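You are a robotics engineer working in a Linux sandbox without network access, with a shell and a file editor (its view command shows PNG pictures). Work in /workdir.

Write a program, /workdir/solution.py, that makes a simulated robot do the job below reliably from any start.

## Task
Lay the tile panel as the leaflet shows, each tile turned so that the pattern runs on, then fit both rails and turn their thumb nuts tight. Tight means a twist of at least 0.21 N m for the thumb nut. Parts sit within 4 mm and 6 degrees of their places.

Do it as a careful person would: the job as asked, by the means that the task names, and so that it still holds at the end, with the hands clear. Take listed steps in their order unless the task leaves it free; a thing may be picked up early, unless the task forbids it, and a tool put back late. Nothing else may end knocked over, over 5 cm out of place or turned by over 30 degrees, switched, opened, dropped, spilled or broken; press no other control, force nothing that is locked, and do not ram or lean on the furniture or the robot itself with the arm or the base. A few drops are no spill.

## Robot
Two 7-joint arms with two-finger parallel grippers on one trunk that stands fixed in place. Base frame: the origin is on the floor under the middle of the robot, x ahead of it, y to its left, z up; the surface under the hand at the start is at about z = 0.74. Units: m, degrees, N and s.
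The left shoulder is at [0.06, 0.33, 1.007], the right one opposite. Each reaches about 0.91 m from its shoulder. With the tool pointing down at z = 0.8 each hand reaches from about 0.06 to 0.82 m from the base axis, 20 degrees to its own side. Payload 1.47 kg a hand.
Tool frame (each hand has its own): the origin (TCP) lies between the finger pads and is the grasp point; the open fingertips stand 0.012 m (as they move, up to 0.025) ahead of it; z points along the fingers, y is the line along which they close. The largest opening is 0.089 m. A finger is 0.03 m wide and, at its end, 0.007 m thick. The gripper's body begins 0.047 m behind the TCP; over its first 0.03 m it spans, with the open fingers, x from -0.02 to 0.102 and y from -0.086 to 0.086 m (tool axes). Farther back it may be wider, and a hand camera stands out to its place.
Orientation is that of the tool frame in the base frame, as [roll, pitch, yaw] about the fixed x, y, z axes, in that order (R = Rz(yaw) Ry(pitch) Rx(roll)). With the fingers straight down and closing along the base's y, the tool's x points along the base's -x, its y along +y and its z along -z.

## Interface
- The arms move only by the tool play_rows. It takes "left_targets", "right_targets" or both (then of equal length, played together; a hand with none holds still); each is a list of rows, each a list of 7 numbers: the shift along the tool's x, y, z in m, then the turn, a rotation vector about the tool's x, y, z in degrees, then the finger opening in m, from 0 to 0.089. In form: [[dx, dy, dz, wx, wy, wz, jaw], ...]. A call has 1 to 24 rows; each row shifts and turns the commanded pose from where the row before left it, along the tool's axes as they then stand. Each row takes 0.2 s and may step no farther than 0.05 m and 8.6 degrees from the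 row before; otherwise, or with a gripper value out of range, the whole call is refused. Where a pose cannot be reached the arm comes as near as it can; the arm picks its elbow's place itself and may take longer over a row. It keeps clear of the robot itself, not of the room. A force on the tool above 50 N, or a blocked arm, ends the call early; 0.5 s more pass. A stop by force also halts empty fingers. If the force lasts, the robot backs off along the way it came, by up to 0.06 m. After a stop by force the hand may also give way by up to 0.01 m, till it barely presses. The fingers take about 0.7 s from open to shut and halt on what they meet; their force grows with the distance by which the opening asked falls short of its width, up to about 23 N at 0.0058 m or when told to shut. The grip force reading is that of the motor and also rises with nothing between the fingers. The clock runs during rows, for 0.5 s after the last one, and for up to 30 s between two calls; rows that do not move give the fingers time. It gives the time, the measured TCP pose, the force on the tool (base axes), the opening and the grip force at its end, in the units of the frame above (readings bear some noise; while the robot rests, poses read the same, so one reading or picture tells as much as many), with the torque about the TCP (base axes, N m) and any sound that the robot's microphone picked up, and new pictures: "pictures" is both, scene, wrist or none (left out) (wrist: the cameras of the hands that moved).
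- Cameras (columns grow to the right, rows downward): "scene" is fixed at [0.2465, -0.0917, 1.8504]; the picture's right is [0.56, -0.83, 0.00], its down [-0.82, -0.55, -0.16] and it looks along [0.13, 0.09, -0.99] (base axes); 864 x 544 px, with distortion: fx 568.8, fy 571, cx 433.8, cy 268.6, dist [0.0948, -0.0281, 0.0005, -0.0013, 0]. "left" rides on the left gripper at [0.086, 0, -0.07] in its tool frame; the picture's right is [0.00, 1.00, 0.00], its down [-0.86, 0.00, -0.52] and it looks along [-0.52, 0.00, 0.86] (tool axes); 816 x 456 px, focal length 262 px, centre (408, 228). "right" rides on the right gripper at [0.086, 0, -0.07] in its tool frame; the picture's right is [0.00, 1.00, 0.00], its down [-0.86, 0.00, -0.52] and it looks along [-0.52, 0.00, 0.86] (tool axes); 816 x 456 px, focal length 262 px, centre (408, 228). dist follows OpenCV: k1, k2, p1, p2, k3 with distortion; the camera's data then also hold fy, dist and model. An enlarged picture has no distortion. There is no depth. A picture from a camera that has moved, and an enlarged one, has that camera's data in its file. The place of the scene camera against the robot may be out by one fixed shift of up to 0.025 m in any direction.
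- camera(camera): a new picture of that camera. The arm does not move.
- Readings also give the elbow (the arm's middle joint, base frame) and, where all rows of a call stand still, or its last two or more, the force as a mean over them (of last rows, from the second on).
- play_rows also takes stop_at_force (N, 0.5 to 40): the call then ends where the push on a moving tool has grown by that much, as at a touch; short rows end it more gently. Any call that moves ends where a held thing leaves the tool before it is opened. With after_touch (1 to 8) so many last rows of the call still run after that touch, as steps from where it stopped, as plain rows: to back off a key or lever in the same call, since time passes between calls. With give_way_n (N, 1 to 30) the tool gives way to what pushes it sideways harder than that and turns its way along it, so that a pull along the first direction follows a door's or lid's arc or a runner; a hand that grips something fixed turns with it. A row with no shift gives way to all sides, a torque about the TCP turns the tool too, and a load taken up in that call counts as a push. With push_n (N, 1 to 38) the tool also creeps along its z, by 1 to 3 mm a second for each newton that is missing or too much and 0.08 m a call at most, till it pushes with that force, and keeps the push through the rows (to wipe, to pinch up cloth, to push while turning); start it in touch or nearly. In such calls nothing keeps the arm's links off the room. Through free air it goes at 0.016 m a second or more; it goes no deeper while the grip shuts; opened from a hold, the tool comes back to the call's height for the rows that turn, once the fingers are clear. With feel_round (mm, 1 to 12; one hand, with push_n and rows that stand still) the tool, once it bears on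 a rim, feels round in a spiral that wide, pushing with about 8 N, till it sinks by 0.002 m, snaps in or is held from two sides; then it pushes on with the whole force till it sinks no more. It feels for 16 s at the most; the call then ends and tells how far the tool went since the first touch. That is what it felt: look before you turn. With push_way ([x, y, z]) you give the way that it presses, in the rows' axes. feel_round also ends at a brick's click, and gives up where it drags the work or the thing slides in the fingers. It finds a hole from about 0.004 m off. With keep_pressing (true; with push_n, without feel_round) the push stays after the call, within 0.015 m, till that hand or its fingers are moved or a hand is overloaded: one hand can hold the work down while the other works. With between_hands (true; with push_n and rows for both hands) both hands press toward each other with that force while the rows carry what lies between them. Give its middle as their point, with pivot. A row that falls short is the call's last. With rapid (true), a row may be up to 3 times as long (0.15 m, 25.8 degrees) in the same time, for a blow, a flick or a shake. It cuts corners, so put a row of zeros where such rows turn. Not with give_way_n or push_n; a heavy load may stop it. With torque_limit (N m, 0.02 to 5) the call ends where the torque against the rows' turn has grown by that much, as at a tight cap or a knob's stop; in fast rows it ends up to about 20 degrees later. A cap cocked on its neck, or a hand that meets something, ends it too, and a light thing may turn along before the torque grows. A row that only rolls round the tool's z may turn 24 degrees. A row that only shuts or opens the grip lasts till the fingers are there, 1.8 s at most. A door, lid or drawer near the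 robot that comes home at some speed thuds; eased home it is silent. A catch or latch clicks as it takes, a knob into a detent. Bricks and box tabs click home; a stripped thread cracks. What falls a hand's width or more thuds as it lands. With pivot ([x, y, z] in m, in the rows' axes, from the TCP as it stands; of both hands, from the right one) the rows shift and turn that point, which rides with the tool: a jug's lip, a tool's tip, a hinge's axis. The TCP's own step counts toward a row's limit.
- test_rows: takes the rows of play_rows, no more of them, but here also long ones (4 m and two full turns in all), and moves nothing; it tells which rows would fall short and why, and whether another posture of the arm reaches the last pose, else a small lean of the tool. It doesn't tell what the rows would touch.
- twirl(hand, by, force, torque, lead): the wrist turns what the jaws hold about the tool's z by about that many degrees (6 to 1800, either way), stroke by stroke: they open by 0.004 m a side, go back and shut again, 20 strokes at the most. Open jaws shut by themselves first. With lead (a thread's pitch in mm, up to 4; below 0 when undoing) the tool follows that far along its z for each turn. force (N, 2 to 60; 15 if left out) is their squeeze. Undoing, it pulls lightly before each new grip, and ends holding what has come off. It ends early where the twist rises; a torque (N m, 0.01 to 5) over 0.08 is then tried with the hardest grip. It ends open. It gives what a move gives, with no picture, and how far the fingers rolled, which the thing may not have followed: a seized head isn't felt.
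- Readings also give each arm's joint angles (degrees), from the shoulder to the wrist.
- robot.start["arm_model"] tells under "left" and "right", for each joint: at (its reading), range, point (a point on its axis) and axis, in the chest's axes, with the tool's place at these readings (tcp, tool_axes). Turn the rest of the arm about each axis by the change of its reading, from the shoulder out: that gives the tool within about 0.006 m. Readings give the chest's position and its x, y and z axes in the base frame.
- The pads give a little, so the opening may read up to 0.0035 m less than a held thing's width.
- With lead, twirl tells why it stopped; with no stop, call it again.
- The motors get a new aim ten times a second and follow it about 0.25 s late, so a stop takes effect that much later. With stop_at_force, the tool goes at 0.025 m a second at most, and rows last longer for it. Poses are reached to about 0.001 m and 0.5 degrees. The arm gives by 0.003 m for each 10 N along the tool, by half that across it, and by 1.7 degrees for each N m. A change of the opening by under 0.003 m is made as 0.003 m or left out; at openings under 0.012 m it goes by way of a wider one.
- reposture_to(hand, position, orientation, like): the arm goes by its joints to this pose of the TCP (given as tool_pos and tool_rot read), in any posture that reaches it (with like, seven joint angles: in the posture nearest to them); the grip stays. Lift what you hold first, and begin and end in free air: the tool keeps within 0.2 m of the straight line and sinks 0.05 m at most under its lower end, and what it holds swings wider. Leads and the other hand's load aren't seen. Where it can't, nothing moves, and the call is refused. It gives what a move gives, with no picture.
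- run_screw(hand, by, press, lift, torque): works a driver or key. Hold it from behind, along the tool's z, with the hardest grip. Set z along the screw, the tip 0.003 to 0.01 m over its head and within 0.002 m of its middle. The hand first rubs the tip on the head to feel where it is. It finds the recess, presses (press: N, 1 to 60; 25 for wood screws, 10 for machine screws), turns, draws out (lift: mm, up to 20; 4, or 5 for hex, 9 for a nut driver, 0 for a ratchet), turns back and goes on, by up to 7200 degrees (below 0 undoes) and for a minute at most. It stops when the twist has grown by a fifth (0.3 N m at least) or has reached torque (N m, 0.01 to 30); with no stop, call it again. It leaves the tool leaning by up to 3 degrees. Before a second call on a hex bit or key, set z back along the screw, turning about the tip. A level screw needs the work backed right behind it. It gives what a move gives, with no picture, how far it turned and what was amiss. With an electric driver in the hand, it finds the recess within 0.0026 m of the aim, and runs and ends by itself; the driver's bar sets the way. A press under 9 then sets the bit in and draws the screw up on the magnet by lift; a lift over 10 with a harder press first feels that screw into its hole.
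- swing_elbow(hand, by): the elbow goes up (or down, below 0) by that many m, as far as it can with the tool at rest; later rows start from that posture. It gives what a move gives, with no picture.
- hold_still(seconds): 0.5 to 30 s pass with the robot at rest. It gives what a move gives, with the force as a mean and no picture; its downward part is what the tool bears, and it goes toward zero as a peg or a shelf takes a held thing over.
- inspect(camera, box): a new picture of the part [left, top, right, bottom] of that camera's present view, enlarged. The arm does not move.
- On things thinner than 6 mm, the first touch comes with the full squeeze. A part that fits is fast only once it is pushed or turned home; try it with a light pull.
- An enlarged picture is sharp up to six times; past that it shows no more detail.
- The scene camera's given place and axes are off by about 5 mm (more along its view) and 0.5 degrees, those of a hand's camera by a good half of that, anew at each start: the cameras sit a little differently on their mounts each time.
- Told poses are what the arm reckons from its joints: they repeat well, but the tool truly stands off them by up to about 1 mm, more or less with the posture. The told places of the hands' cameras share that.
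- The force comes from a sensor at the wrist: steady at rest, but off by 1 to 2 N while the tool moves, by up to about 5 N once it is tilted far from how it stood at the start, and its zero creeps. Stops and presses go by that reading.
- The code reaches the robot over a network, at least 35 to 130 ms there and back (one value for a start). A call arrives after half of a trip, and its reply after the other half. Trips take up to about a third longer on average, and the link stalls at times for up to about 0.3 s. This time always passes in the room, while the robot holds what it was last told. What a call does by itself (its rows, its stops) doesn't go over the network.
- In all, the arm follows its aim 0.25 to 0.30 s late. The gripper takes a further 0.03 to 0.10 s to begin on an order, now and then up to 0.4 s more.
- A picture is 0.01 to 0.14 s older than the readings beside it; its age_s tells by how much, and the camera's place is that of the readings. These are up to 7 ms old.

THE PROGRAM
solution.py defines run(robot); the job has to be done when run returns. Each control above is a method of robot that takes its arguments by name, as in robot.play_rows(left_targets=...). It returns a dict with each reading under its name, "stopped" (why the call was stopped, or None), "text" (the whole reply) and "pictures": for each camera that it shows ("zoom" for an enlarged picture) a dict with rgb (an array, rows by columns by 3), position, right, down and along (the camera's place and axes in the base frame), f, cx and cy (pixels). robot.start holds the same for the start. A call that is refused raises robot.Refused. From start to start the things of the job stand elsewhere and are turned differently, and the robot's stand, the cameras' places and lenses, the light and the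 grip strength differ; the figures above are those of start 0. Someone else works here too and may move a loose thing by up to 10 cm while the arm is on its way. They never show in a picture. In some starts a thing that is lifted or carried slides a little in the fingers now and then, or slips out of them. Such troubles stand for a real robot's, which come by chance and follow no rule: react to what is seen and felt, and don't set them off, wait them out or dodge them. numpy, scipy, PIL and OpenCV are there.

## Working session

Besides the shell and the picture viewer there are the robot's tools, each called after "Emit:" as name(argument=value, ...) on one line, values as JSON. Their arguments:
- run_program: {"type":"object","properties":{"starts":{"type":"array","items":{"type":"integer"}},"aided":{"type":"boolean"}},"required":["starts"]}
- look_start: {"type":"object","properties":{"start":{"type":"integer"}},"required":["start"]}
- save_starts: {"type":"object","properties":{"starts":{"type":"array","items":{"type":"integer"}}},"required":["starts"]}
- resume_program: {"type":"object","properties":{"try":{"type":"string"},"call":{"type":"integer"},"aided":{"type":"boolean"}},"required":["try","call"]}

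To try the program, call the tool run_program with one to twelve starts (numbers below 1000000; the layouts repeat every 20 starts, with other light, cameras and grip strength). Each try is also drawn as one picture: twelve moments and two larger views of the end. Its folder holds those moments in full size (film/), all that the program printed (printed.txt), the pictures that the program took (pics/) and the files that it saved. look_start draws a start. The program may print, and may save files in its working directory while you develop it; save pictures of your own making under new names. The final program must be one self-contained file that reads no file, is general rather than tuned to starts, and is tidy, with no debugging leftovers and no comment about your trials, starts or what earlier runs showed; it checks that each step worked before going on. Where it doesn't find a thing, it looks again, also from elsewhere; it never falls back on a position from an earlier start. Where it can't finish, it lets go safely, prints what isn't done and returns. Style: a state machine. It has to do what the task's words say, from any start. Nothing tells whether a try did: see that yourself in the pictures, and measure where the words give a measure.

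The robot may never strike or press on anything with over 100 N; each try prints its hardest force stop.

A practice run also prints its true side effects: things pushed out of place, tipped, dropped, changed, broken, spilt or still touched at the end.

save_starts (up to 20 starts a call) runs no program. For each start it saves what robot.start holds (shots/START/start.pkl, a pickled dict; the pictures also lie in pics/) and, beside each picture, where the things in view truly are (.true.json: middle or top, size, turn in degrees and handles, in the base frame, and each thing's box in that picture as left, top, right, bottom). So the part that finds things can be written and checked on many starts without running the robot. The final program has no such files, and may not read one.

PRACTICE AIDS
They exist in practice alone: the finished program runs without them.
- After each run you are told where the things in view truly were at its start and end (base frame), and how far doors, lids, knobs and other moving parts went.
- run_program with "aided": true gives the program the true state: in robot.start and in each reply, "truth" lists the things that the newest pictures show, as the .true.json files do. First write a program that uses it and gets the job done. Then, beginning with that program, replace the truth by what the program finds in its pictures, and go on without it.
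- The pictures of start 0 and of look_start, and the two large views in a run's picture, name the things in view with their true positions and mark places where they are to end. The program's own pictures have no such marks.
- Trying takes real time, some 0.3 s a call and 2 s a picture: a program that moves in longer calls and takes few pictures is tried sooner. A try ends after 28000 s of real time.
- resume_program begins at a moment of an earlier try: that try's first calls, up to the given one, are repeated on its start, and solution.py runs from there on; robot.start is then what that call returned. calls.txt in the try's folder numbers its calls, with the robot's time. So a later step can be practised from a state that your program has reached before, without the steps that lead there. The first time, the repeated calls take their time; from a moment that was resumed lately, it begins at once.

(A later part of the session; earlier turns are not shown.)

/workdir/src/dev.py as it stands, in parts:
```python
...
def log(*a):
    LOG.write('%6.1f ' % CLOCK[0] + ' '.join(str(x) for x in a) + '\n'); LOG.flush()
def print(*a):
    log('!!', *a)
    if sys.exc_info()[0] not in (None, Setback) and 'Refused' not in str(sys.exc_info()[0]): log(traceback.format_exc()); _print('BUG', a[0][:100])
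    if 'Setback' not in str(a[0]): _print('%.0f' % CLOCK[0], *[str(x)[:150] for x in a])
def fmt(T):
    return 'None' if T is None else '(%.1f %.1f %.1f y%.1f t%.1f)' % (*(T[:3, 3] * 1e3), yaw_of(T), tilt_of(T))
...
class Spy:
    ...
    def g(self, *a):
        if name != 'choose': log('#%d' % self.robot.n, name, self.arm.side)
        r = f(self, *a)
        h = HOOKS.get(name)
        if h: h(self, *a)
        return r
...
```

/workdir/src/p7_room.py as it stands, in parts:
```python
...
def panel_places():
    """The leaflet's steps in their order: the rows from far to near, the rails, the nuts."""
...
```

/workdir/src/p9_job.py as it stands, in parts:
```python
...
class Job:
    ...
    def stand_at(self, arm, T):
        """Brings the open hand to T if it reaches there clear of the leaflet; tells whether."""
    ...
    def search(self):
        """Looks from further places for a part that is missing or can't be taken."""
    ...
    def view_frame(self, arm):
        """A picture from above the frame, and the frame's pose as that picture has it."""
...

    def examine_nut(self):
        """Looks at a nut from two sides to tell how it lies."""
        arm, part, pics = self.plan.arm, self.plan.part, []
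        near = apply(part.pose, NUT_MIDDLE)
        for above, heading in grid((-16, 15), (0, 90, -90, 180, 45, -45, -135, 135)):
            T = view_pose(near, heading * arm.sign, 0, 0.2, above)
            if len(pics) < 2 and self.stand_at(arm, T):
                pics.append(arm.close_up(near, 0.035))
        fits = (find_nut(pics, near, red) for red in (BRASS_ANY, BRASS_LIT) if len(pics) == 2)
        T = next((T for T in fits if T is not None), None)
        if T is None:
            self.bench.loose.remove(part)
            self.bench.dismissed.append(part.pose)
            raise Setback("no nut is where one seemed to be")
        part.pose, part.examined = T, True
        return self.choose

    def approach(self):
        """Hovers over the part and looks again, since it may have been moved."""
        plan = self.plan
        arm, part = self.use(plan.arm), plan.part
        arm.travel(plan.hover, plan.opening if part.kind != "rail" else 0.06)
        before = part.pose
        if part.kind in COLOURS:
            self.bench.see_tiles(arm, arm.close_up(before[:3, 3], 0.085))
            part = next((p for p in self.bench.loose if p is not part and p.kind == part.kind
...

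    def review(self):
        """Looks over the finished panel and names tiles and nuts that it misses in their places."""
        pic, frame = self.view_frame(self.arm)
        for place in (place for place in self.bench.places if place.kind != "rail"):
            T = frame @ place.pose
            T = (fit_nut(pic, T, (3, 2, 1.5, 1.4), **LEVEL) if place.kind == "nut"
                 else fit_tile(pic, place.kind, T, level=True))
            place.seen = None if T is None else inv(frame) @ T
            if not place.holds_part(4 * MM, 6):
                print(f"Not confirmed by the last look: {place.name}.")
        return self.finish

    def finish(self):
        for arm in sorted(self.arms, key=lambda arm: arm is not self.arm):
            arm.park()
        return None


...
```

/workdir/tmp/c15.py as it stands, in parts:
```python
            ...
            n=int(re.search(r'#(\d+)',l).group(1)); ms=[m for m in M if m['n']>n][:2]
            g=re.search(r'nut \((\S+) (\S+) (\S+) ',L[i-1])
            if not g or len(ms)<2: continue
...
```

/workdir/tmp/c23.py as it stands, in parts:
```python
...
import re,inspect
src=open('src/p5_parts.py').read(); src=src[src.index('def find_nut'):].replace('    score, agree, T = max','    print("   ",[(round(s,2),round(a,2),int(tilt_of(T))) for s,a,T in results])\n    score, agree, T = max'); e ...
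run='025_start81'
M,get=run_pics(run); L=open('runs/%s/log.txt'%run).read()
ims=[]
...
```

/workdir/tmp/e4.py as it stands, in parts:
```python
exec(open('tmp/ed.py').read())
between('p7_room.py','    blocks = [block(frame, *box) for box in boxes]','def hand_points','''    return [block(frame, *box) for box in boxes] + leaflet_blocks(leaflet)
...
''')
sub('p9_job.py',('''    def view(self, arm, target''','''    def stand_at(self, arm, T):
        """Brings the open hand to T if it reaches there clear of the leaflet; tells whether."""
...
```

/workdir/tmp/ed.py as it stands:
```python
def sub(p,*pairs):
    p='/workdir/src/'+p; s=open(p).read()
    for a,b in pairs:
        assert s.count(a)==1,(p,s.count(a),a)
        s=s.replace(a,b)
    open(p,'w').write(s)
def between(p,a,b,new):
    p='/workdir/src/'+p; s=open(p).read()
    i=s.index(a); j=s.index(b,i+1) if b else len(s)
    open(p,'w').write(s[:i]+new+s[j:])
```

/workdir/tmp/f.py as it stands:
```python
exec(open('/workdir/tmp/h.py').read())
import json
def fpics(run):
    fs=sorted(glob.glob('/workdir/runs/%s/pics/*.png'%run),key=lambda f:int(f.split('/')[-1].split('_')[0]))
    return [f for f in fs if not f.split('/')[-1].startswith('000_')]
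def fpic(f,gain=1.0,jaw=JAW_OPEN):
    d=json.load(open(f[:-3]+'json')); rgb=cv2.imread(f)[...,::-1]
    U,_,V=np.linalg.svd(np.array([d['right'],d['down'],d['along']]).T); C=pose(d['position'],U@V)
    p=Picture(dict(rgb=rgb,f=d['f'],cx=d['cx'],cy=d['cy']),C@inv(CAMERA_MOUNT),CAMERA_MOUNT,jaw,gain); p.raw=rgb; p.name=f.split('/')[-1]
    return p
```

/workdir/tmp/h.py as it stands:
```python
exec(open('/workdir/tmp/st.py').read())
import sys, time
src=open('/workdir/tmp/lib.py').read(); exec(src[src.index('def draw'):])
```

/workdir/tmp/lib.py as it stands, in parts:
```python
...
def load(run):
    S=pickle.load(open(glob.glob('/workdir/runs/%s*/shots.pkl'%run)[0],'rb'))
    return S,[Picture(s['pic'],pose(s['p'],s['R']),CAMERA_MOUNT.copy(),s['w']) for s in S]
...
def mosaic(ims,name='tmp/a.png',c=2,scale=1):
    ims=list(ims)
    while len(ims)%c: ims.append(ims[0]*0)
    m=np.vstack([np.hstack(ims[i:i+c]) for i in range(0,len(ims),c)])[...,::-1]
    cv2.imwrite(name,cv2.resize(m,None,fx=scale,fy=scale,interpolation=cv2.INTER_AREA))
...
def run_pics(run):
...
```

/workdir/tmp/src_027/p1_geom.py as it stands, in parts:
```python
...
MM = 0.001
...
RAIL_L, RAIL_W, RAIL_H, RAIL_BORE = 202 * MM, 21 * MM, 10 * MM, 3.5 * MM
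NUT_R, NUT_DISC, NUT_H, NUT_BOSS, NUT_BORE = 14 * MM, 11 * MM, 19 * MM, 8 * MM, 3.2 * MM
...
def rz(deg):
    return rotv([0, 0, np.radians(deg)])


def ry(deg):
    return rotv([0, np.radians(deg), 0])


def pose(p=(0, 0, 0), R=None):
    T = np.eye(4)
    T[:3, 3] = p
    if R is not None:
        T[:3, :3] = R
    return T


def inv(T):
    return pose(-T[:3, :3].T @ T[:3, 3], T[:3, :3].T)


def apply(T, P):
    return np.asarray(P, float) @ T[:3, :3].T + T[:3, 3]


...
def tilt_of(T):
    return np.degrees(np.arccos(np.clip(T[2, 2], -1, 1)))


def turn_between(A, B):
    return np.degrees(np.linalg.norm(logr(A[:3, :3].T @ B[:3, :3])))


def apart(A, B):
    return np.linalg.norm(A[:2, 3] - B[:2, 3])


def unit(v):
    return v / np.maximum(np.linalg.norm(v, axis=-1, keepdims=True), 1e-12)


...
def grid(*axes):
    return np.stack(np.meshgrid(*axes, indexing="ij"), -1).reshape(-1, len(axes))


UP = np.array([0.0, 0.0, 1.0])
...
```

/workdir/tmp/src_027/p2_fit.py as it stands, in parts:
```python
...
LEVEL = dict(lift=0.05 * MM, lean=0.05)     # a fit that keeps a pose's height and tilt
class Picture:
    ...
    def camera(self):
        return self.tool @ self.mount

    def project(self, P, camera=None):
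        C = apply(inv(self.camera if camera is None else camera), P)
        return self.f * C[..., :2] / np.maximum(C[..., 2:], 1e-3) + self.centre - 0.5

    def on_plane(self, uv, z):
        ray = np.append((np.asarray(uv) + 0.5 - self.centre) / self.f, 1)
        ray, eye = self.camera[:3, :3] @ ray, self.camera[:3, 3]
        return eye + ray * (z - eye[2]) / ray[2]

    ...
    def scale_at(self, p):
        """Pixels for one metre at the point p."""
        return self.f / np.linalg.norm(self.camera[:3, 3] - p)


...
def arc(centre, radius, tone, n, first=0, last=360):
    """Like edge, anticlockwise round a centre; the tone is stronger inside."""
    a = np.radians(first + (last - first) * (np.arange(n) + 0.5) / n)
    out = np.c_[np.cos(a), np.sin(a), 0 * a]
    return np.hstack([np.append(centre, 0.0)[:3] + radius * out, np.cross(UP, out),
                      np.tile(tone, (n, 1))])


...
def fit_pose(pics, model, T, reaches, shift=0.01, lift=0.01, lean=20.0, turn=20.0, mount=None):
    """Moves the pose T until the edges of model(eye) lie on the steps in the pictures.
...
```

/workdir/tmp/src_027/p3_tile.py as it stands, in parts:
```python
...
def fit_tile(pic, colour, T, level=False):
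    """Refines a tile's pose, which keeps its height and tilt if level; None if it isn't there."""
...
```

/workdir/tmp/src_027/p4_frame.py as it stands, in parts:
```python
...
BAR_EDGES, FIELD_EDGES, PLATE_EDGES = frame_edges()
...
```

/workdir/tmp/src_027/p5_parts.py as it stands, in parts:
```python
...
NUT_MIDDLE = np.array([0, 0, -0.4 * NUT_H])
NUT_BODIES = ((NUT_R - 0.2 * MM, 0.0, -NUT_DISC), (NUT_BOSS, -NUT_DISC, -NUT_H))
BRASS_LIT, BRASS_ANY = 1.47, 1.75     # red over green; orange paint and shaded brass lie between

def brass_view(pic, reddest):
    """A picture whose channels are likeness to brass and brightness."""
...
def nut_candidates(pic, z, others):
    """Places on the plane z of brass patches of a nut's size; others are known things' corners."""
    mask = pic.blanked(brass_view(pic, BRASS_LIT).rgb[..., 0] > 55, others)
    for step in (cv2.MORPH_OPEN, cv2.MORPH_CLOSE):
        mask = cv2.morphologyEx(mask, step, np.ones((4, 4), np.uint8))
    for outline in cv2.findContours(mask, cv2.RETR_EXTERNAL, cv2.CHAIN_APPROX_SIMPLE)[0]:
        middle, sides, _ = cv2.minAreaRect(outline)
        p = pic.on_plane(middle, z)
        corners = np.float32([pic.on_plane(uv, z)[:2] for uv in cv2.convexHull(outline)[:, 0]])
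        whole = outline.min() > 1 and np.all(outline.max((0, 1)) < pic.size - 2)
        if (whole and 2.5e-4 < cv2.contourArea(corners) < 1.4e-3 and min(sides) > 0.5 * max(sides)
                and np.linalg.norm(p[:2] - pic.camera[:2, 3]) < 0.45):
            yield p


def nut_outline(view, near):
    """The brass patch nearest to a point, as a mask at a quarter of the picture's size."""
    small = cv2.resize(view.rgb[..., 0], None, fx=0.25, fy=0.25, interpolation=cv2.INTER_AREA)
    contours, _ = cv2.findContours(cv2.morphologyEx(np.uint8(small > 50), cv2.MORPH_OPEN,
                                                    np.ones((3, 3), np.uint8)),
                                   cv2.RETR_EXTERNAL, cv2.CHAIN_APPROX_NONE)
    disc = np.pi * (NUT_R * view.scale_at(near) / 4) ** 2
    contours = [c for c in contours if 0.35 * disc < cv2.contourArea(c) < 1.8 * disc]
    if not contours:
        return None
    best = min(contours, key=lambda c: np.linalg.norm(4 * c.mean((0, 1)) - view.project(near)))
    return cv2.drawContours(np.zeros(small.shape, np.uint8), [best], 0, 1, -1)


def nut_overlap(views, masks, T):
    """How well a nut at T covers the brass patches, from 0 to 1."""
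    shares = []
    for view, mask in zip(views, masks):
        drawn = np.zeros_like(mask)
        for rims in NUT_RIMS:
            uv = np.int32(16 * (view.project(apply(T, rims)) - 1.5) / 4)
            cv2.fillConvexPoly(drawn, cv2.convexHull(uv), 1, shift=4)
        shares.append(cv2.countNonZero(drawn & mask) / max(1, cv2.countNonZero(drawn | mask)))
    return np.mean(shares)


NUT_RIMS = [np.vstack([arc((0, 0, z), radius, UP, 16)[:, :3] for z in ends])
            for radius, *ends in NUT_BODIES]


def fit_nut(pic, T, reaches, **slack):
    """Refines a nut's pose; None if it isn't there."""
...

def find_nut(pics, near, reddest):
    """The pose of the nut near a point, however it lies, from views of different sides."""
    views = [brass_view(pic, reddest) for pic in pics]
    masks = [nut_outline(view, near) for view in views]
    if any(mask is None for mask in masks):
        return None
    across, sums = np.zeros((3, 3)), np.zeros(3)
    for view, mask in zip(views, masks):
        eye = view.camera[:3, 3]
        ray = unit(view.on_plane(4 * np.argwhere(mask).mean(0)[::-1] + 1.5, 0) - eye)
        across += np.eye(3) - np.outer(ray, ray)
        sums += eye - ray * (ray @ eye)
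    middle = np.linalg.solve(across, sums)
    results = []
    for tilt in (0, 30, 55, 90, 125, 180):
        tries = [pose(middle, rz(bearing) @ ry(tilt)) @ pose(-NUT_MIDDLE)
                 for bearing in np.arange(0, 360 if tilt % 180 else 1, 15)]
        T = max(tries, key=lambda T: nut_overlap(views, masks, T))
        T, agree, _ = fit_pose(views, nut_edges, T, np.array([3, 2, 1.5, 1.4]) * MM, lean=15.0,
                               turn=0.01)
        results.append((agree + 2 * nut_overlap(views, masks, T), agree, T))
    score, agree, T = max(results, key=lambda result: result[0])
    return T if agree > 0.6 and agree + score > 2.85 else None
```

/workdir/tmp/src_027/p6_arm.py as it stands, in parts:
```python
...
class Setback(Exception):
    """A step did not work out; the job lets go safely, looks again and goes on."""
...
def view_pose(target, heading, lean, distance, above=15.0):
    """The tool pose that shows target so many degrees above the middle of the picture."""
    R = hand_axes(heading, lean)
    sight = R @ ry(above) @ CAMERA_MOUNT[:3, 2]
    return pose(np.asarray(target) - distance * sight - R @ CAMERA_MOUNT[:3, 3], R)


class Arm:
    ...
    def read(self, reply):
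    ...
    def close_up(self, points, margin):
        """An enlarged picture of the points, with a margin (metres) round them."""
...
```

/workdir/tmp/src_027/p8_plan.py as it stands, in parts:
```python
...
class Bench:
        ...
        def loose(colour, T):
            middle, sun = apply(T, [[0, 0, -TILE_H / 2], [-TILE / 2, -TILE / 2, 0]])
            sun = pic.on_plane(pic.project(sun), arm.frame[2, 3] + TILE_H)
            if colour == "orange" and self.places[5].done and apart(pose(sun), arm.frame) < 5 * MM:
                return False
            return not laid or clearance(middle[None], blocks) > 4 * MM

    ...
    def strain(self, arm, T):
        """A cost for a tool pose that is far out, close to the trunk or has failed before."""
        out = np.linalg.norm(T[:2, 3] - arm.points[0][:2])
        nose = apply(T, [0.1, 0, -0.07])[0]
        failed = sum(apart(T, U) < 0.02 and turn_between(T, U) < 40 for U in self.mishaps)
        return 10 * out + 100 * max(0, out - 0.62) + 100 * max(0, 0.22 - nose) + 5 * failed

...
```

View /workdir/tmp/a.png

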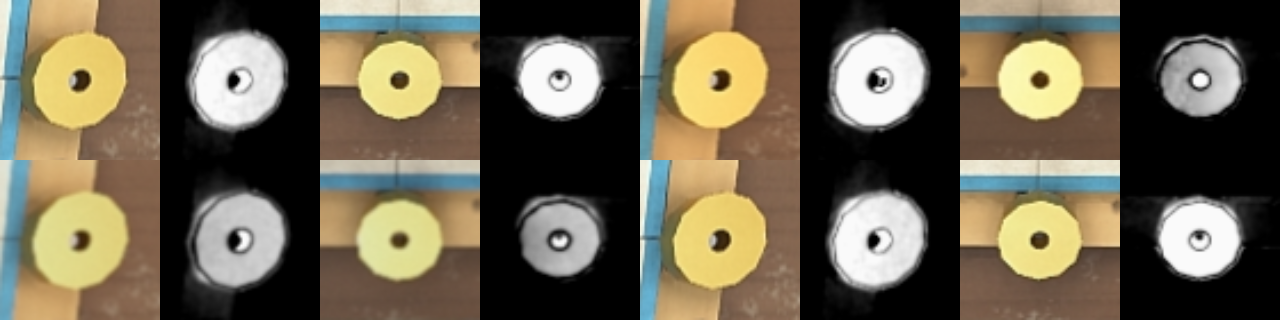

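```bash
cd /workdir && awk '$1>1100' runs/028_start108/log.txt | grep -v -E "loose $|feel ok" | head -32 | cut -c1-170; cat > tmp/c28.py <<'EOF'
exec(open('tmp/h.py').read())
import re
src=open('src/p5_parts.py').read(); src=src[src.index('def find_nut'):].replace('    score, agree, T = max','    print("   ",[(round(float(s),2),round(a,2),int(tilt_of(T))) for s,a,T in results])\n    score, agree, T = max'); exec(src)
run=sys.argv[1]
M,get=run_pics(run); L=open('runs/%s/log.txt'%run).read().split('\n')
ims=[]
for i,l in enumerate(L):
    if 'no nut is where' in l:
        n=int(re.search(r'#(\d+)',L[i-1]).group(1)); g=re.search(r'nut \((\S+) (\S+) (\S+) ',L[i-2]); near=np.array([float(x) for x in g.groups()])*MM+NUT_MIDDLE
        ms=[m for m in M if m['n']>n][:2]; pics=[get(m['n']) for m in ms]
        for red in (BRASS_ANY,BRASS_LIT):
            views=[brass_view(p,red) for p in pics]; masks=[nut_outline(v,near) for v in views]
            print(n,red,[None if m is None else int(m.sum()) for m in masks],fmt(find_nut(pics,near,red)))
        if len(ims)<6:
          for p in pics:
            ims.append(p.raw); ims+= [np.uint8(np.repeat(brass_view(p,red).rgb[...,:1]*2.5,3,2)) for red in (BRASS_ANY,BRASS_LIT)]
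mosaic(ims,'tmp/a.png',3,0.5)
EOF
python tmp/c28.py 028_start108
```

```text
1102.0    twist 0.3799308879782153 [-0.07, -0.24, -0.4]
1104.7 plan left nut (530.1 174.0 770.7 y0.0 t0.0) -> the near nut grip (0.0 0.0 16.3 y0.0 t0.0) open 43 cost 11.8 gap None
1104.7 #623 examine_nut right
1119.8 plan left nut (527.7 168.0 770.6 y-0.0 t0.1) -> the near nut grip (0.0 0.0 16.3 y0.0 t0.0) open 43 cost 11.8 gap None
1119.8 #633 approach left
1125.1   seen (527.9 168.2 770.5 y0.0 t0.4) truth-est [ -23.8 -142.2   11. ] open 43
1125.1 #638 grasp left
1129.9 #641 carry left
1132.5    #643 stopped: stopped in row 6 (left hand): the held thing left the tool; the commanded pose is now the measured one
1132.5 !! Setback in carry: the left arm did not arrive: stopped in row 6 (left hand): the held thing left the tool; the commanded pose is now the measured one
1132.5 #643 recover left
1139.7 #649 inspect left
1143.7   panel 15:-1.4,-0.9,0.2 16:0.0,0.0,0.0 17:0.0,0.0,0.0 loose 1
1143.7 plan left nut (484.2 126.2 770.7 y0.0 t0.0) -> the near nut grip (0.0 0.0 16.3 y0.0 t0.0) open 43 cost 11.6 gap None
1143.7 #652 examine_nut left
1153.9 plan left nut (484.0 122.3 770.9 y-0.0 t0.0) -> the near nut grip (0.0 0.0 16.3 y0.0 t0.0) open 43 cost 11.6 gap None
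1153.9 #659 approach left
1159.3   seen (484.1 122.4 770.9 y0.0 t0.4) truth-est [ 20.  -96.4  10.6] open 43
1159.3 #664 grasp left
1163.8 #667 carry left
1166.4    #669 stopped: stopped in row 5 (left hand): the held thing left the tool; the commanded pose is now the measured one
1166.4 !! Setback in carry: the left arm did not arrive: stopped in row 5 (left hand): the held thing left the tool; the commanded pose is now the measured one
1166.4 #669 recover left
1170.1 #672 inspect left
1174.0   panel 15:-1.4,-0.9,0.2 16:0.0,0.0,0.0 17:0.0,0.0,0.0 loose 1
1174.0 plan left nut (450.5 90.2 770.7 y0.0 t0.0) -> the near nut grip (0.0 0.0 16.3 y90.0 t0.0) open 34 cost 13.9 gap None
1174.0 #675 examine_nut left
1183.0 !! Setback in examine_nut: no nut is where one seemed to be
1183.0 #682 recover left
1188.5 #687 inspect left
1192.6   panel 15:-1.4,-0.9,0.2 16:0.0,0.0,0.0 17:0.0,0.0,0.0 loose 0
1192.6 #690 search left
675 1.75 [1842, None] None
    [(1.38, 0.31, 8), (1.68, 0.31, 28), (1.7, 0.32, 56), (1.48, 0.23, 101), (1.73, 0.28, 130), (1.62, 0.41, 178)]
675 1.47 [1163, 1150] None
753 1.75 [1794, None] None
    [(1.41, 0.3, 3), (1.64, 0.28, 28), (1.67, 0.28, 53), (1.47, 0.22, 96), (1.71, 0.3, 127), (1.66, 0.45, 178)]
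753 1.47 [1122, 1186] None
```

View /workdir/tmp/a.png

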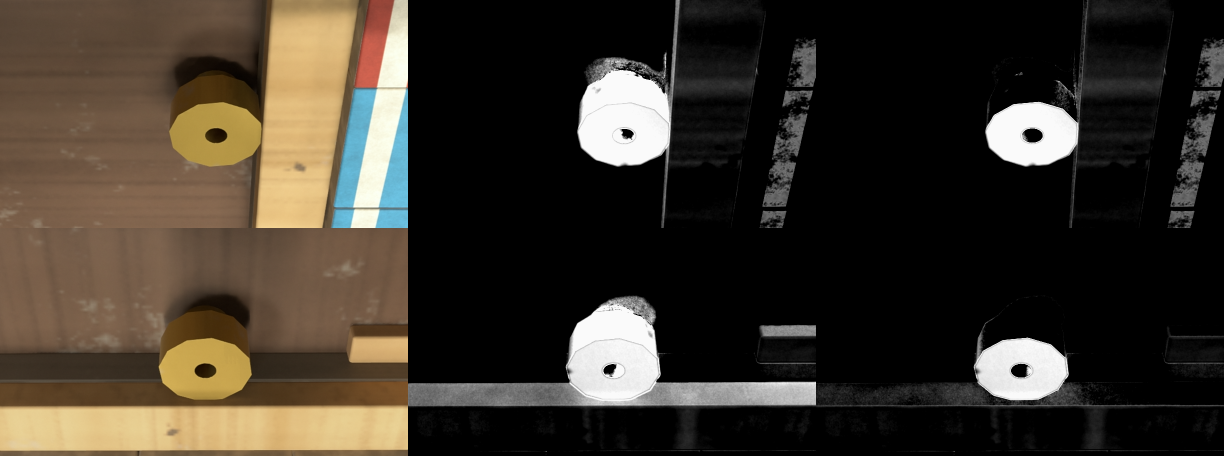

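```bash
cd /workdir && rm -rf tmp/src_028 && cp -r src tmp/src_028 && cat > tmp/e5.py <<'EOF'
exec(open('tmp/ed.py').read())
sub('p5_parts.py',('''BRASS_LIT, BRASS_ANY =''','''NUT_RIMS = [np.vstack([arc((0, 0, z), radius, UP, 16)[:, :3] for z in ends])
            for radius, *ends in NUT_BODIES]
NUT_FACE = np.vstack([arc((0, 0), NUT_R - 0.2 * MM, (0.3, 1, 0), 48),
                      arc((0, 0), NUT_BORE, (0, -1, 0), 24)])
BRASS_LIT, BRASS_ANY ='''))
between('p5_parts.py','def nut_outline(','def nut_overlap(','''def nut_outline(view, near):
    """The brass patch nearest to a point, as a mask at a quarter of the picture's size.

    Where there is none of a nut's size, strips of shaded wood are cut off first.
    """
    small = cv2.resize(view.rgb[..., 0], None, fx=0.25, fy=0.25, interpolation=cv2.INTER_AREA)
    radius, spot = NUT_R * view.scale_at(near) / 4, view.project(near) / 4
    for size in (3, 1 + 2 * int(0.45 * radius)):
        mask = cv2.morphologyEx(np.uint8(small > 50), cv2.MORPH_OPEN,
                                cv2.getStructuringElement(cv2.MORPH_ELLIPSE, (size, size)))
        patches = [(np.linalg.norm(c.mean((0, 1)) - spot), c)
                   for c in cv2.findContours(mask, cv2.RETR_EXTERNAL, cv2.CHAIN_APPROX_NONE)[0]
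                   if 0.35 < cv2.contourArea(c) / (np.pi * radius ** 2) < 1.8]
        if patches:
            best = min(patches, key=lambda patch: patch[0])[1]
            return cv2.drawContours(np.zeros_like(mask), [best], 0, 1, -1)
    return None


''')
between('p5_parts.py','''NUT_RIMS = [np.vstack([arc((0, 0, z), radius, UP, 16)[:, :3] for z in ends])
            for radius, *ends in NUT_BODIES]


def fit_nut''',None,'''def fit_nut_face(views, T, reaches, **slack):
    """Refines a nut's pose by the rim and the bore of its top face alone; None if it fails."""
    T, agree, _ = fit_pose(views, lambda eye: NUT_FACE, T, np.array(reaches) * MM, turn=0.01,
                           **slack)
    facing = all(unit(view.camera[:3, 3] - T[:3, 3]) @ T[:3, 2] > 0.4 for view in views)
    return T if agree > 0.8 and facing else None


def fit_nut(pic, T, reaches, **slack):
    """Refines a nut's pose; None if it isn't there."""
    for reddest in (BRASS_ANY, BRASS_LIT):
        view = brass_view(pic, reddest)
        U, agree, _ = fit_pose([view], nut_edges, T, np.array(reaches) * MM, turn=0.01, **slack)
        if agree > 0.55:
            return U
    return fit_nut_face([view], T, reaches, **slack)


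def patch_middle(views, masks):
    """The point nearest to the lines of sight through the middles of the masks."""
    across, sums = np.zeros((3, 3)), np.zeros(3)
    for view, mask in zip(views, masks):
        eye = view.camera[:3, 3]
        ray = unit(view.on_plane(4 * np.argwhere(mask).mean(0)[::-1] + 1.5, 0) - eye)
        across += np.eye(3) - np.outer(ray, ray)
        sums += eye - ray * (ray @ eye)
    return np.linalg.solve(across, sums)


def find_nut(pics, near):
    """The pose of the nut near a point, however it lies, from views of different sides."""
    for reddest in (BRASS_ANY, BRASS_LIT):
        views = [brass_view(pic, reddest) for pic in pics]
        masks = [nut_outline(view, near) for view in views]
        if any(mask is None for mask in masks):
            continue
        middle, results = patch_middle(views, masks), []
        for tilt in (0, 30, 55, 90, 125, 180):
            tries = [pose(middle, rz(bearing) @ ry(tilt)) @ pose(-NUT_MIDDLE)
                     for bearing in np.arange(0, 360 if tilt % 180 else 1, 15)]
            T = max(tries, key=lambda T: nut_overlap(views, masks, T))
            T, agree, _ = fit_pose(views, nut_edges, T, np.array([3, 2, 1.5, 1.4]) * MM, lean=15.0,
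                                   turn=0.01)
            results.append((agree + 2 * nut_overlap(views, masks, T), agree, T))
        score, agree, T = max(results, key=lambda result: result[0])
        if agree > 0.6 and agree + score > 2.85:
            return T
        for lift in (0, 4 * MM) if reddest == BRASS_LIT else ():
            T = fit_nut_face(views, pose(middle + lift * UP), (4, 3, 2, 1.5, 1), lean=15.0)
            if T is not None:
                return T
    return None
''')
between('p9_job.py','    def examine_nut(self):','    def approach(self):','''    def examine_nut(self):
        """Looks at a nut from several sides, till two of the views tell how it lies."""
        arm, part, pics = self.plan.arm, self.plan.part, []
        near = apply(part.pose, NUT_MIDDLE)
        for above, heading in grid((-16, 15), (0, 90, -90, 180, 45, -45, -135, 135)):
            T = view_pose(near, heading * arm.sign, 0, 0.2, above)
            if len(pics) < 4 and self.stand_at(arm, T):
                pics.append(arm.close_up(near, 0.035))
                for other in pics[:-1]:
                    T = find_nut([other, pics[-1]], near)
                    if T is not None:
                        part.pose, part.examined = T, True
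                        return self.choose
        self.bench.loose.remove(part)
        self.bench.dismissed.append(part.pose)
        raise Setback("no nut is where one seemed to be")

''')
EOF
python tmp/e5.py && ./build.sh && cat > tmp/mk_nuts.py <<'EOF'
exec(open('tmp/h.py').read())
import re
D=[]
for d in sorted(glob.glob('runs/0[12]*')):
    run=d.split('/')[1]
    if int(run[:3])<19: continue
    try: M,get=run_pics(run); L=open(d+'/log.txt').read().split('\n')
    except Exception as e: continue
    for i,l in enumerate(L):
        if re.search(r'#\d+ examine_nut',l):
            n=int(re.search(r'#(\d+)',l).group(1)); ms=[m for m in M if m['n']>n][:2]
            g=re.search(r'nut \((\S+) (\S+) (\S+) ',L[i-1])
            if not g or len(ms)<2 or min(m['f'] for m in ms)<700: continue
            near=np.array([float(x) for x in g.groups()])*MM+NUT_MIDDLE
            D.append((run,n,near,[m['n'] for m in ms],'no nut' in L[i+1]))
pickle.dump(D,open('tmp/nuts.pkl','wb')); print(len(D),sum(d[4] for d in D))
EOF
python tmp/mk_nuts.py; cat > tmp/c29.py <<'EOF'
exec(open('tmp/h.py').read())
D=pickle.load(open('tmp/nuts.pkl','rb')); R={}; cache={}
face=[]
_f=fit_nut_face
for run,n,near,ns,failed in D:
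    if run not in cache: cache[run]=run_pics(run)
    M,get=cache[run]; pics=[get(k) for k in ns]
    T=find_nut(pics,near)
    # the face model on its own
    views=[brass_view(p,BRASS_LIT) for p in pics]; masks=[nut_outline(v,near) for v in views]; U=None
    if all(m is not None for m in masks):
        for lift in (0,.004):
            U=U if U is not None else fit_nut_face(views,pose(patch_middle(views,masks)+lift*UP),(4,3,2,1.5,1),lean=15.)
    R[run,n]=T
    if failed or T is None: print(run,n,'failed before' if failed else 'NEW FAIL',fmt(T))
    if T is not None: face.append((tilt_of(T),None if U is None else (np.linalg.norm((T-U)[:3,3])*1e3,np.degrees(np.arccos(min(1,T[:3,2]@U[:3,2]))))))
up=[f for t,f in face if t<20]; dn=[(int(t),f) for t,f in face if t>=20]
print('upright',len(up),'face ok',sum(f is not None for f in up),'worst',np.max([f for f in up if f],0))
print('fallen',len(dn),[(t,np.round(f,1).tolist()) for t,f in dn if f])
pickle.dump(R,open('tmp/nuts_res.pkl','wb'))
EOF
time python tmp/c29.py
```

```text
2285 solution.py
135 43
019_start22 602 failed before None
022_start60 776 failed before (453.8 225.8 770.8 y-0.0 t0.5)
022_start60 810 failed before (485.7 -279.6 770.5 y0.0 t0.6)
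022_start60 832 failed before (486.1 -279.7 771.0 y0.0 t0.2)
022_start60 859 failed before (453.9 225.6 770.6 y-0.0 t0.6)
022_start60 906 failed before (485.8 -279.5 770.4 y0.0 t0.2)
022_start60 923 failed before (453.6 225.6 770.6 y-0.0 t0.4)
022_start61 832 failed before (554.5 269.6 771.9 y-0.0 t0.5)
022_start61 874 failed before (487.7 -178.0 770.7 y-0.0 t0.5)
022_start61 896 failed before (487.7 -178.1 770.6 y-0.0 t0.2)
022_start61 923 failed before (554.4 269.4 771.8 y-0.0 t1.2)
022_start61 973 failed before (488.0 -178.2 770.7 y-0.0 t0.3)
022_start61 990 failed before (554.6 269.8 771.9 y-0.0 t0.8)
022_start61 1017 failed before (554.5 269.4 771.7 y-0.0 t0.5)
022_start63 729 failed before (388.4 378.4 770.6 y-0.0 t0.2)
022_start63 824 failed before (388.2 378.3 770.6 y-0.0 t0.3)
022_start64 816 failed before (482.7 -200.7 771.0 y0.0 t0.4)
022_start64 875 failed before (482.5 -200.5 770.9 y-0.0 t0.5)
022_start64 937 failed before (482.5 -200.2 770.6 y-0.0 t0.3)
022_start65 790 failed before (488.8 -149.7 771.3 y-0.0 t0.7)
022_start65 830 failed before (568.8 294.6 770.4 y0.0 t0.8)
022_start65 870 failed before (488.6 -149.6 771.0 y0.0 t0.7)
022_start65 887 failed before (568.8 294.8 770.6 y-0.0 t1.1)
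022_start65 929 failed before (569.0 294.9 770.6 y-0.0 t0.9)
022_start65 946 failed before (488.8 -149.6 771.2 y0.0 t1.8)
022_start66 718 failed before (437.6 -199.5 770.8 y-0.0 t0.3)
022_start66 730 failed before (449.9 283.1 770.8 y-0.0 t0.3)
022_start66 797 failed before (450.0 283.0 770.7 y-0.0 t0.6)
022_start66 824 failed before (437.6 -199.3 770.7 y-0.0 t0.8)
022_start66 851 failed before (450.0 283.0 771.0 y-0.0 t0.4)
022_start67 793 failed before (337.8 180.0 771.9 y-0.0 t0.1)
022_start67 830 failed before (501.6 -424.3 771.2 y0.0 t0.4)
022_start67 842 failed before (501.8 -424.3 771.4 y-0.0 t0.2)
022_start67 894 failed before (501.5 -424.1 771.3 y0.0 t0.4)
022_start67 911 failed before (337.7 180.1 771.6 y-0.0 t0.4)
024_start82 693 failed before None
024_start82 760 NEW FAIL None
025_start81 627 failed before (535.7 56.6 797.7 y-0.0 t0.7)
025_start81 722 failed before (535.1 56.3 797.9 y-0.0 t0.8)
025_start81 794 failed before (535.2 56.2 797.8 y-0.0 t0.7)
025_start81 811 failed before (535.4 56.3 797.9 y-0.0 t1.1)
028_start108 675 failed before (450.5 86.8 770.7 y-0.0 t0.9)
028_start108 753 failed before (450.5 86.7 771.0 y0.0 t1.0)
028_start15 688 failed before None
upright 107 face ok 106 worst [0.3 2.3]
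fallen 24 []
real	0m31.606s
user	0m31.327s
sys	0m0.367s
```

```bash
cd /workdir && cat > tmp/c30.py <<'EOF'
exec(open('tmp/h.py').read())
src=open('src/p5_parts.py').read(); src=src[src.index('def find_nut'):].replace('        score, agree, T = max','        print("   ",reddest,[(round(float(s),2),round(a,2),int(tilt_of(T))) for s,a,T in results])\n        score, agree, T = max'); exec(src)
D=pickle.load(open('tmp/nuts.pkl','rb')); R=pickle.load(open('tmp/nuts_res.pkl','rb')); ims=[]
for run,n,near,ns,failed in D:
    if R[run,n] is not None: continue
    M,get=run_pics(run); pics=[get(k) for k in ns]; print(run,n,ns); find_nut(pics,near)
    for p in pics: ims+=[p.raw[:,120:-120],np.uint8(np.repeat(brass_view(p,BRASS_ANY).rgb[...,:1]*2.5,3,2))[:,120:-120]]
mosaic(ims,'tmp/a.png',4,0.45)
EOF
python tmp/c30.py; awk '$1>895 && $1<1330' runs/028_start15/log.txt | grep -E "plan|seen|!!|set_aside|HIT" | cut -c1-175 | head -24
```

```text
019_start22 602 [605, 609]
024_start82 693 [696, 700]
    1.75 [(1.34, 0.21, 8), (1.65, 0.33, 34), (1.59, 0.35, 58), (1.49, 0.26, 97), (1.47, 0.22, 123), (1.45, 0.26, 174)]
    1.47 [(1.4, 0.18, 4), (1.65, 0.32, 33), (1.59, 0.33, 59), (1.55, 0.29, 97), (1.54, 0.25, 125), (1.47, 0.25, 175)]
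024_start82 760 [763, 767]
    1.75 [(1.29, 0.21, 8), (1.57, 0.33, 41), (1.52, 0.32, 58), (1.47, 0.28, 95), (1.43, 0.24, 116), (1.37, 0.24, 169)]
    1.47 [(1.29, 0.2, 12), (1.58, 0.29, 42), (1.54, 0.32, 58), (1.52, 0.28, 97), (1.42, 0.24, 117), (1.36, 0.22, 169)]
028_start15 688 [693, 697]
    1.75 [(0.79, 0.17, 7), (0.84, 0.2, 35), (0.8, 0.16, 43), (0.81, 0.19, 94), (0.79, 0.17, 130), (0.75, 0.16, 178)]
 905.6 plan left nut (696.4 368.8 759.0 y0.0 t0.0) -> aside (538.6 101.0 770.5 y0.0 t0.0) grip (0.0 0.0 16.3 y0.0 t0.0) open 43 cost 13.5 gap None
 926.5 plan right nut (554.0 -539.4 757.2 y-90.8 t54.5) -> aside (539.7 -379.5 771.8 y1.1 t4.5) grip (-10.4 0.2 9.6 y-1.1 t34.5) open 39 cost 14.2 gap None
 944.8   seen (553.8 -539.6 757.2 y-90.7 t54.3) truth-est [ -0.1 356.9  20.3] open 43
 954.6 #617 set_aside right
 957.3    feel HIT off [0.6 0.3 3.5] F [0.1 0.1 0.4]
 970.6 plan right nut (537.3 -373.8 771.7 y0.0 t0.0) -> the right nut grip (0.0 0.0 16.3 y0.0 t0.0) open 43 cost 12.8 gap None
 980.0 plan right nut (538.8 -379.2 771.1 y0.0 t0.2) -> the right nut grip (0.0 0.0 16.3 y0.0 t0.0) open 43 cost 12.8 gap None
 985.2   seen (538.7 -379.1 771.2 y-0.0 t0.6) truth-est [ 15.4 204.1  10.3] open 43
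 995.7    feel HIT off [-0.   0.3 11. ] F [-0.7  0.3  0.1]
1176.3    feel HIT off [ 0.8 -0.   3.9] F [-0.8  0.3  0.6]
1186.8 plan left nut (694.7 371.3 739.7 y94.1 t179.6) -> aside (548.4 181.0 764.8 y-119.9 t105.4) grip (4.1 -7.2 -28.9 y119.5 t160.4) open 39 cost 70.9 gap None
1226.7   seen (695.5 372.2 739.1 y-125.7 t179.7) truth-est [ -41.5 -396.3   23.4] open 43
1239.0 #677 set_aside left
1253.6 plan right nut (547.8 -75.8 799.0 y0.0 t0.0) -> the near nut grip (0.0 0.0 16.3 y0.0 t0.0) open 43 cost 12.5 gap None
1267.0 !! Setback in examine_nut: no nut is where one seemed to be
1280.4 plan left nut (528.4 187.0 771.0 y0.0 t0.0) -> the near nut grip (0.0 0.0 16.3 y0.0 t0.0) open 43 cost 13.8 gap None
1290.6 plan left nut (536.6 184.7 768.4 y-0.6 t55.0) -> aside (540.3 181.0 771.6 y0.8 t10.0) grip (-9.3 0.1 7.9 y-0.8 t35.0) open 39 cost 13.9 gap None
1298.9   seen (536.6 184.7 768.4 y-0.7 t54.9) truth-est [  25.1 -209.     9.1] open 43
1306.6 #724 set_aside left
1309.2    feel HIT off [0.4 0.3 3.2] F [ 0.2 -0.3 -0.4]
1320.2 plan left nut (538.5 180.0 771.0 y0.0 t0.0) -> the near nut grip (0.0 0.0 16.3 y0.0 t0.0) open 43 cost 13.9 gap None
```

View /workdir/tmp/a.png

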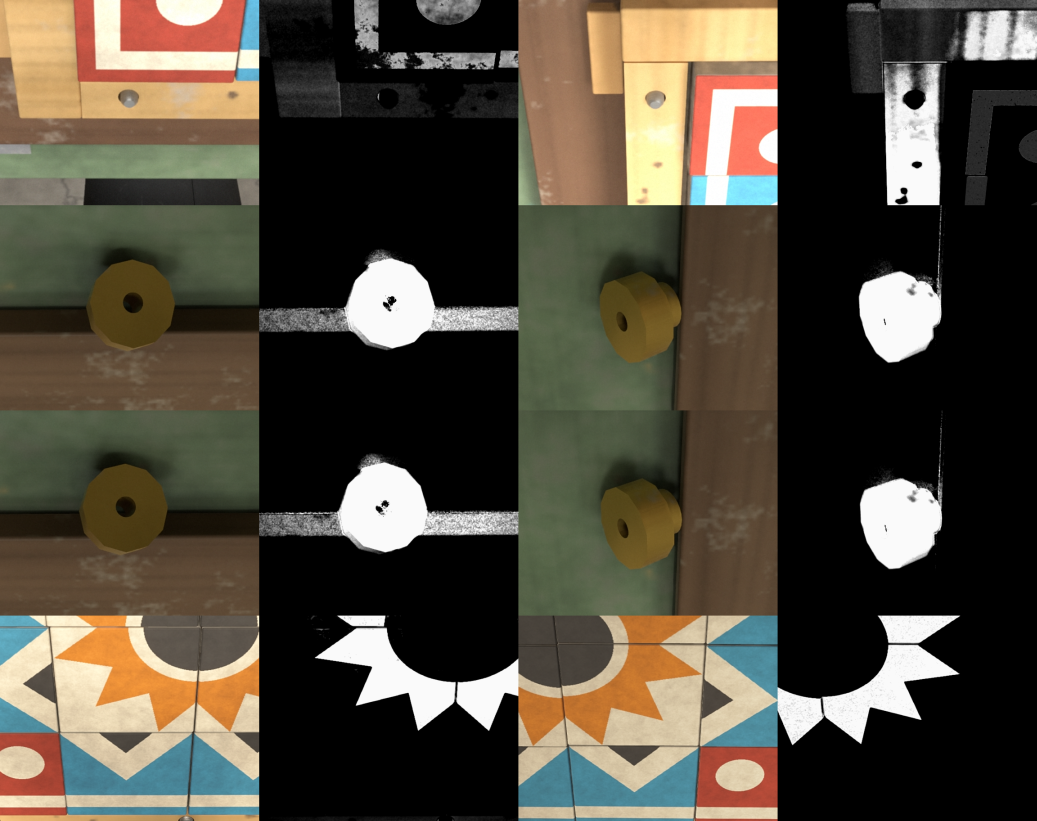

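```bash
cd /workdir && cp tmp/nuts_res.pkl tmp/nuts_res0.pkl && cat > tmp/e6.py <<'EOF'
exec(open('tmp/ed.py').read())
between('p5_parts.py','def nut_outline(','def nut_overlap(','''def nut_outline(view, near):
    """The brass patch nearest to a point, as a mask at a quarter of the picture's size.

    Shaded sides of wood have the hue of brass, so narrow strips are cut off first.
    """
    small = cv2.resize(view.rgb[..., 0], None, fx=0.25, fy=0.25, interpolation=cv2.INTER_AREA)
    radius, mask = NUT_R * view.scale_at(near) / 4, np.uint8(small > 50)
    for step, share in ((cv2.MORPH_CLOSE, 0.05), (cv2.MORPH_OPEN, 0.42)):
        size = 1 + 2 * round(share * radius)
        mask = cv2.morphologyEx(mask, step, cv2.getStructuringElement(cv2.MORPH_ELLIPSE, [size] * 2))
    patches = [c for c in cv2.findContours(mask, cv2.RETR_EXTERNAL, cv2.CHAIN_APPROX_NONE)[0]
               if 0.35 < cv2.contourArea(c) / (np.pi * radius ** 2) < 1.8]
    if not patches:
        return None
    best = min(patches, key=lambda c: np.linalg.norm(4 * c.mean((0, 1)) - view.project(near)))
    return cv2.drawContours(np.zeros_like(mask), [best], 0, 1, -1)


''')
EOF
python tmp/e6.py; cat >> tmp/c29.py <<'EOF'
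R0=pickle.load(open('tmp/nuts_res0.pkl','rb'))
for k,T in R.items():
    U=R0.get(k)
    if T is not None and U is not None and (np.linalg.norm((T-U)[:3,3])>.001 or T[:3,2]@U[:3,2]<np.cos(.05)): print('changed',k,fmt(U),fmt(T))
EOF
sed -i "s/if failed or T is None: print/if T is None or run=='024_start82': print/" tmp/c29.py; python tmp/c29.py
```

```text
019_start22 602 failed before None
023_start87 769 NEW FAIL None
024_start82 693 failed before (713.1 -367.9 756.3 y-13.9 t55.3)
024_start82 705 NEW FAIL (556.9 362.0 770.9 y0.0 t0.3)
024_start82 760 NEW FAIL (712.8 -367.5 756.1 y-14.0 t54.9)
024_start82 788 NEW FAIL (487.5 -330.0 770.6 y-0.0 t0.1)
025_start81 627 failed before None
025_start81 722 failed before None
025_start81 794 failed before None
026_start81 627 NEW FAIL None
028_start15 688 failed before None
upright 103 face ok 10 worst [0.3 2. ]
fallen 25 []
```

```bash
cd /workdir && cat > tmp/e6.py <<'EOF'
exec(open('tmp/ed.py').read())
between('p5_parts.py','def nut_outline(','def nut_overlap(','''def outlines(mask):
    return cv2.findContours(mask, cv2.RETR_EXTERNAL, cv2.CHAIN_APPROX_NONE)[0]


def nut_patch(view, near):
    """The brass patch nearest to a point, as a mask at a quarter of the picture's size.

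    Shaded sides of wood have the hue of brass, so narrow strips are cut off first.
    """
    small = cv2.resize(view.rgb[..., 0], None, fx=0.25, fy=0.25, interpolation=cv2.INTER_AREA)
    radius, mask = NUT_R * view.scale_at(near) / 4, np.uint8(small > 50)
    disc = cv2.getStructuringElement(cv2.MORPH_ELLIPSE, [1 + 2 * round(0.42 * radius)] * 2)
    mask = cv2.morphologyEx(cv2.drawContours(mask, outlines(mask), -1, 1, -1), cv2.MORPH_OPEN, disc)
    patches = [c for c in outlines(mask) if 0.35 < cv2.contourArea(c) / (np.pi * radius ** 2) < 1.8]
    if not patches:
        return None
    best = min(patches, key=lambda c: np.linalg.norm(4 * c.mean((0, 1)) - view.project(near)))
    return cv2.drawContours(np.zeros_like(mask), [best], 0, 1, -1)


''')
sub('p5_parts.py',('masks = [nut_outline(','masks = [nut_patch('),('for outline in cv2.findContours(mask, cv2.RETR_EXTERNAL, cv2.CHAIN_APPROX_SIMPLE)[0]:','for outline in outlines(mask):'))
between('p9_job.py','    def review(self):','    def finish(self):','''    def review(self):
        """Looks over the finished panel and names tiles and nuts that it misses in their places."""
        pic, frame = self.view_frame(self.arm)
        nuts = list(nut_candidates(pic, frame[2, 3] + RAIL_H + NUT_H, []))
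        for place in (place for place in self.bench.places if place.kind != "rail"):
            T = frame @ place.pose
            seen = ([pose(p, T[:3, :3]) for p in nuts] if place.kind == "nut"
                    else [fit_tile(pic, place.kind, T, level=True)])
            if not any(U is not None and apart(U, T) < 4 * MM and turn_between(U, T) < 6
                       for U in seen):
                print(f"Not confirmed by the last look: {place.name}.")
        return self.finish

''')
EOF
python tmp/e6.py; sed -i 's/nut_outline/nut_patch/g' tmp/c29.py tmp/c28.py; python tmp/c29.py; cat > tmp/c31.py <<'EOF'
exec(open('/workdir/tmp/f.py').read())
for s in (11,12,13,15,18,109,110):
    M,get=run_pics('028_start%d'%s); m=M[-1]; pic=get(m['n']); F=m['frame']
    F,ag,_=fit_pose([pic],lambda eye:BAR_EDGES,F,np.array([4,2.5,1.5,1])*MM,lift=.3*MM,lean=.05)
    print(s,[apply(inv(F),p)[:2]*1e3 for p in nut_candidates(pic,F[2,3]+RAIL_H+NUT_H,[])])
EOF
python tmp/c31.py
```

```text
019_start22 602 failed before None
024_start82 693 failed before (713.1 -367.9 756.3 y-13.9 t55.3)
024_start82 705 NEW FAIL (556.9 362.0 770.9 y0.0 t0.3)
024_start82 760 NEW FAIL (712.8 -367.5 756.1 y-14.0 t54.9)
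024_start82 788 NEW FAIL (487.5 -330.0 770.6 y-0.0 t0.1)
028_start15 688 failed before None
upright 107 face ok 106 worst [0.3 2.3]
fallen 26 []
11 [array([-114. ,   -1.2]), array([  -1.3, -113.8])]
12 [array([-114.1,   -2.3]), array([  -1.3, -114.3])]
13 [array([-114.1,   -2.5]), array([  -1.1, -114.6])]
15 [array([  -1.5, -113.5])]
18 [array([-114.2,   -1.4]), array([  -1.7, -113.6])]
109 [array([-114.1,   -2. ]), array([  -1. , -113.7])]
110 [array([-114. ,   -1.2]), array([  -1.3, -113.8])]
```

```bash
cd /workdir && cat >> tmp/c31.py <<'EOF'
    print('    ',[fit_nut(pic,F@pl.pose,(3,2,1.5,1.4),**LEVEL) is not None for pl in panel_places()[18:]])
EOF
python tmp/c31.py | grep -E "True|False" | tr '\n' ' '; echo; awk '$1>325 && $1<372' runs/028_start11/log.txt | cut -c1-165 | grep -v "^ *[0-9.]* #"; echo; awk '$1>795 && $1<850' runs/028_start11/log.txt | cut -c1-165| grep -v "^ *[0-9.]* #"; echo == 15;  awk '$1>128 && $1<185' runs/028_start15/log.txt | cut -c1-165| grep -v -E "^ *[0-9.]* #[0-9]+ (rec|insp|push)"
```

```text
     [True, True]      [True, False]      [False, False]      [True, True]      [True, True]      [True, True]      [True, True] 
 332.7   seen (355.2 194.8 767.8 y86.1 t0.0) truth-est [0.8 0.2 0.2] open 66
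 335.9    feel ok off [-0.2  0.  -0.2] F [-0.3  0.2  0.6]
 341.5   in hand (0.18 -0.65 0.28 | -0.29 0.37 0.35) w 50.0 truth-est [ 1.5  0.7 -0. ]
 344.7    feel ok off [-0.2  0.  -0.1] F [0.  0.  0.2]
 345.7    feel ok off [-0.1  0.  -0.2] F [-0.2 -0.3  0.5]
 346.8    feel HIT off [0.1 0.  3.8] F [-0.1  0.1  0.6]
 348.9    feel ok off [-0.4 -2.6 -0.1] F [ 0.  -3.5 -0.3]
 350.0    feel HIT off [-0.5 -2.5  3.8] F [-0.4 -2.5  0.4]
 351.1 !! Setback in lay_tile: the tile does not reach the plate
 360.2    feel HIT off [ 0.3 -0.  26.8] F [-0.6  0.4  0.9]
 371.6   panel 3:-0.3,0.5,0.1 loose 16
 371.6 plan left blue (420.1 280.3 767.8 y89.7 t0.0) -> the blue tile in row 2, column 1 grip (0.0 0.0 11.1 y180.0 t0.0) open 66 cost 11.1 gap 0

 798.2    feel ok off [ 0.6 -0.4 -0.1] F [0.  0.1 0.8]
 799.2    feel ok off [ 0.5 -0.   0.4] F [-0.3 -0.2  0.9]
 805.4   panel 11:-0.7,-1.0,-0.1 loose 8
 805.4 plan left red (569.2 218.5 767.8 y163.0 t0.0) -> the red tile in row 4, column 1 grip (0.0 0.0 11.1 y90.0 t0.0) open 66 cost 11.8 gap 1
 813.2   seen (568.8 218.3 767.8 y163.0 t0.0) truth-est [0.2 0.7 0.2] open 66
 816.4    feel ok off [-0.1 -0.   0.1] F [-0.3  0.1  0.7]
 822.1   in hand (-0.38 -0.69 -0.05 | -0.02 -0.08 0.34) w 50.0 truth-est [0.2 1.  0.2]
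 825.4    feel HIT off [ 0.4 -0.6  2.9] F [-0.1  0.1  1.4]
 825.4 !! Setback in lay_tile: the tile came down on something
 840.0    feel HIT off [-0.7  0.2 29.4] F [0.  0.3 1.1]
== 15
 128.2    feel ok off [0.6 0.  0.3] F [ 0.2 -0.4 -0.2]
 130.0 #92 carry left
 136.2 #94 lay_tile left
 136.2 #94 measure_grip left
 136.2   in hand (-1.03 -0.19 -0.39 | -0.39 0.01 0.07) w 50.0 truth-est [-0.1 -1.2 -0.1]
 139.3    feel ok off [ 0.1 -0.1 -0.7] F [ 0.2  0.2 -1. ]
 140.5    feel ok off [ 0.4 -0.4 -0. ] F [ 0.4  0.4 -1. ]
 141.5    feel ok off [ 0.5 -0.3  1. ] F [ 0.9 -0.3  0.8]
 148.9    feel ok off [-0.1 -0.4 -0.8] F [ 0.2  0.3 -0.2]
 151.1    feel ok off [-0.2 -0.3 -0.8] F [-0.2  0.2 -0.4]
 152.7 #107 check_tile left
 158.5   panel 0:-0.0,-1.4,-0.6 loose 19
 158.5 #111 adjust_tile left
 158.5 !! Setback in adjust_tile: the left arm can't reach that pose
 163.5   panel 0:-0.1,-1.4,-0.6 loose 19
 163.5 #115 adjust_tile left
 163.5 !! Setback in adjust_tile: the left arm can't reach that pose
 168.6   panel 0:-0.0,-1.4,-0.6 loose 19
 168.6 #119 adjust_tile left
 168.6 !! Setback in adjust_tile: the left arm can't reach that pose
 173.4   panel 0:0.0,-1.4,-0.6 loose 19
 173.4 #123 adjust_tile left
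 173.4 plan right blue (455.5 -373.0 767.5 y-164.7 t0.0) -> the blue tile in row 1, column 2 grip (0.0 0.0 11.1 y90.0 t0.0) open 66 cost 15.0 gap 0
 173.4 #123 approach left
```

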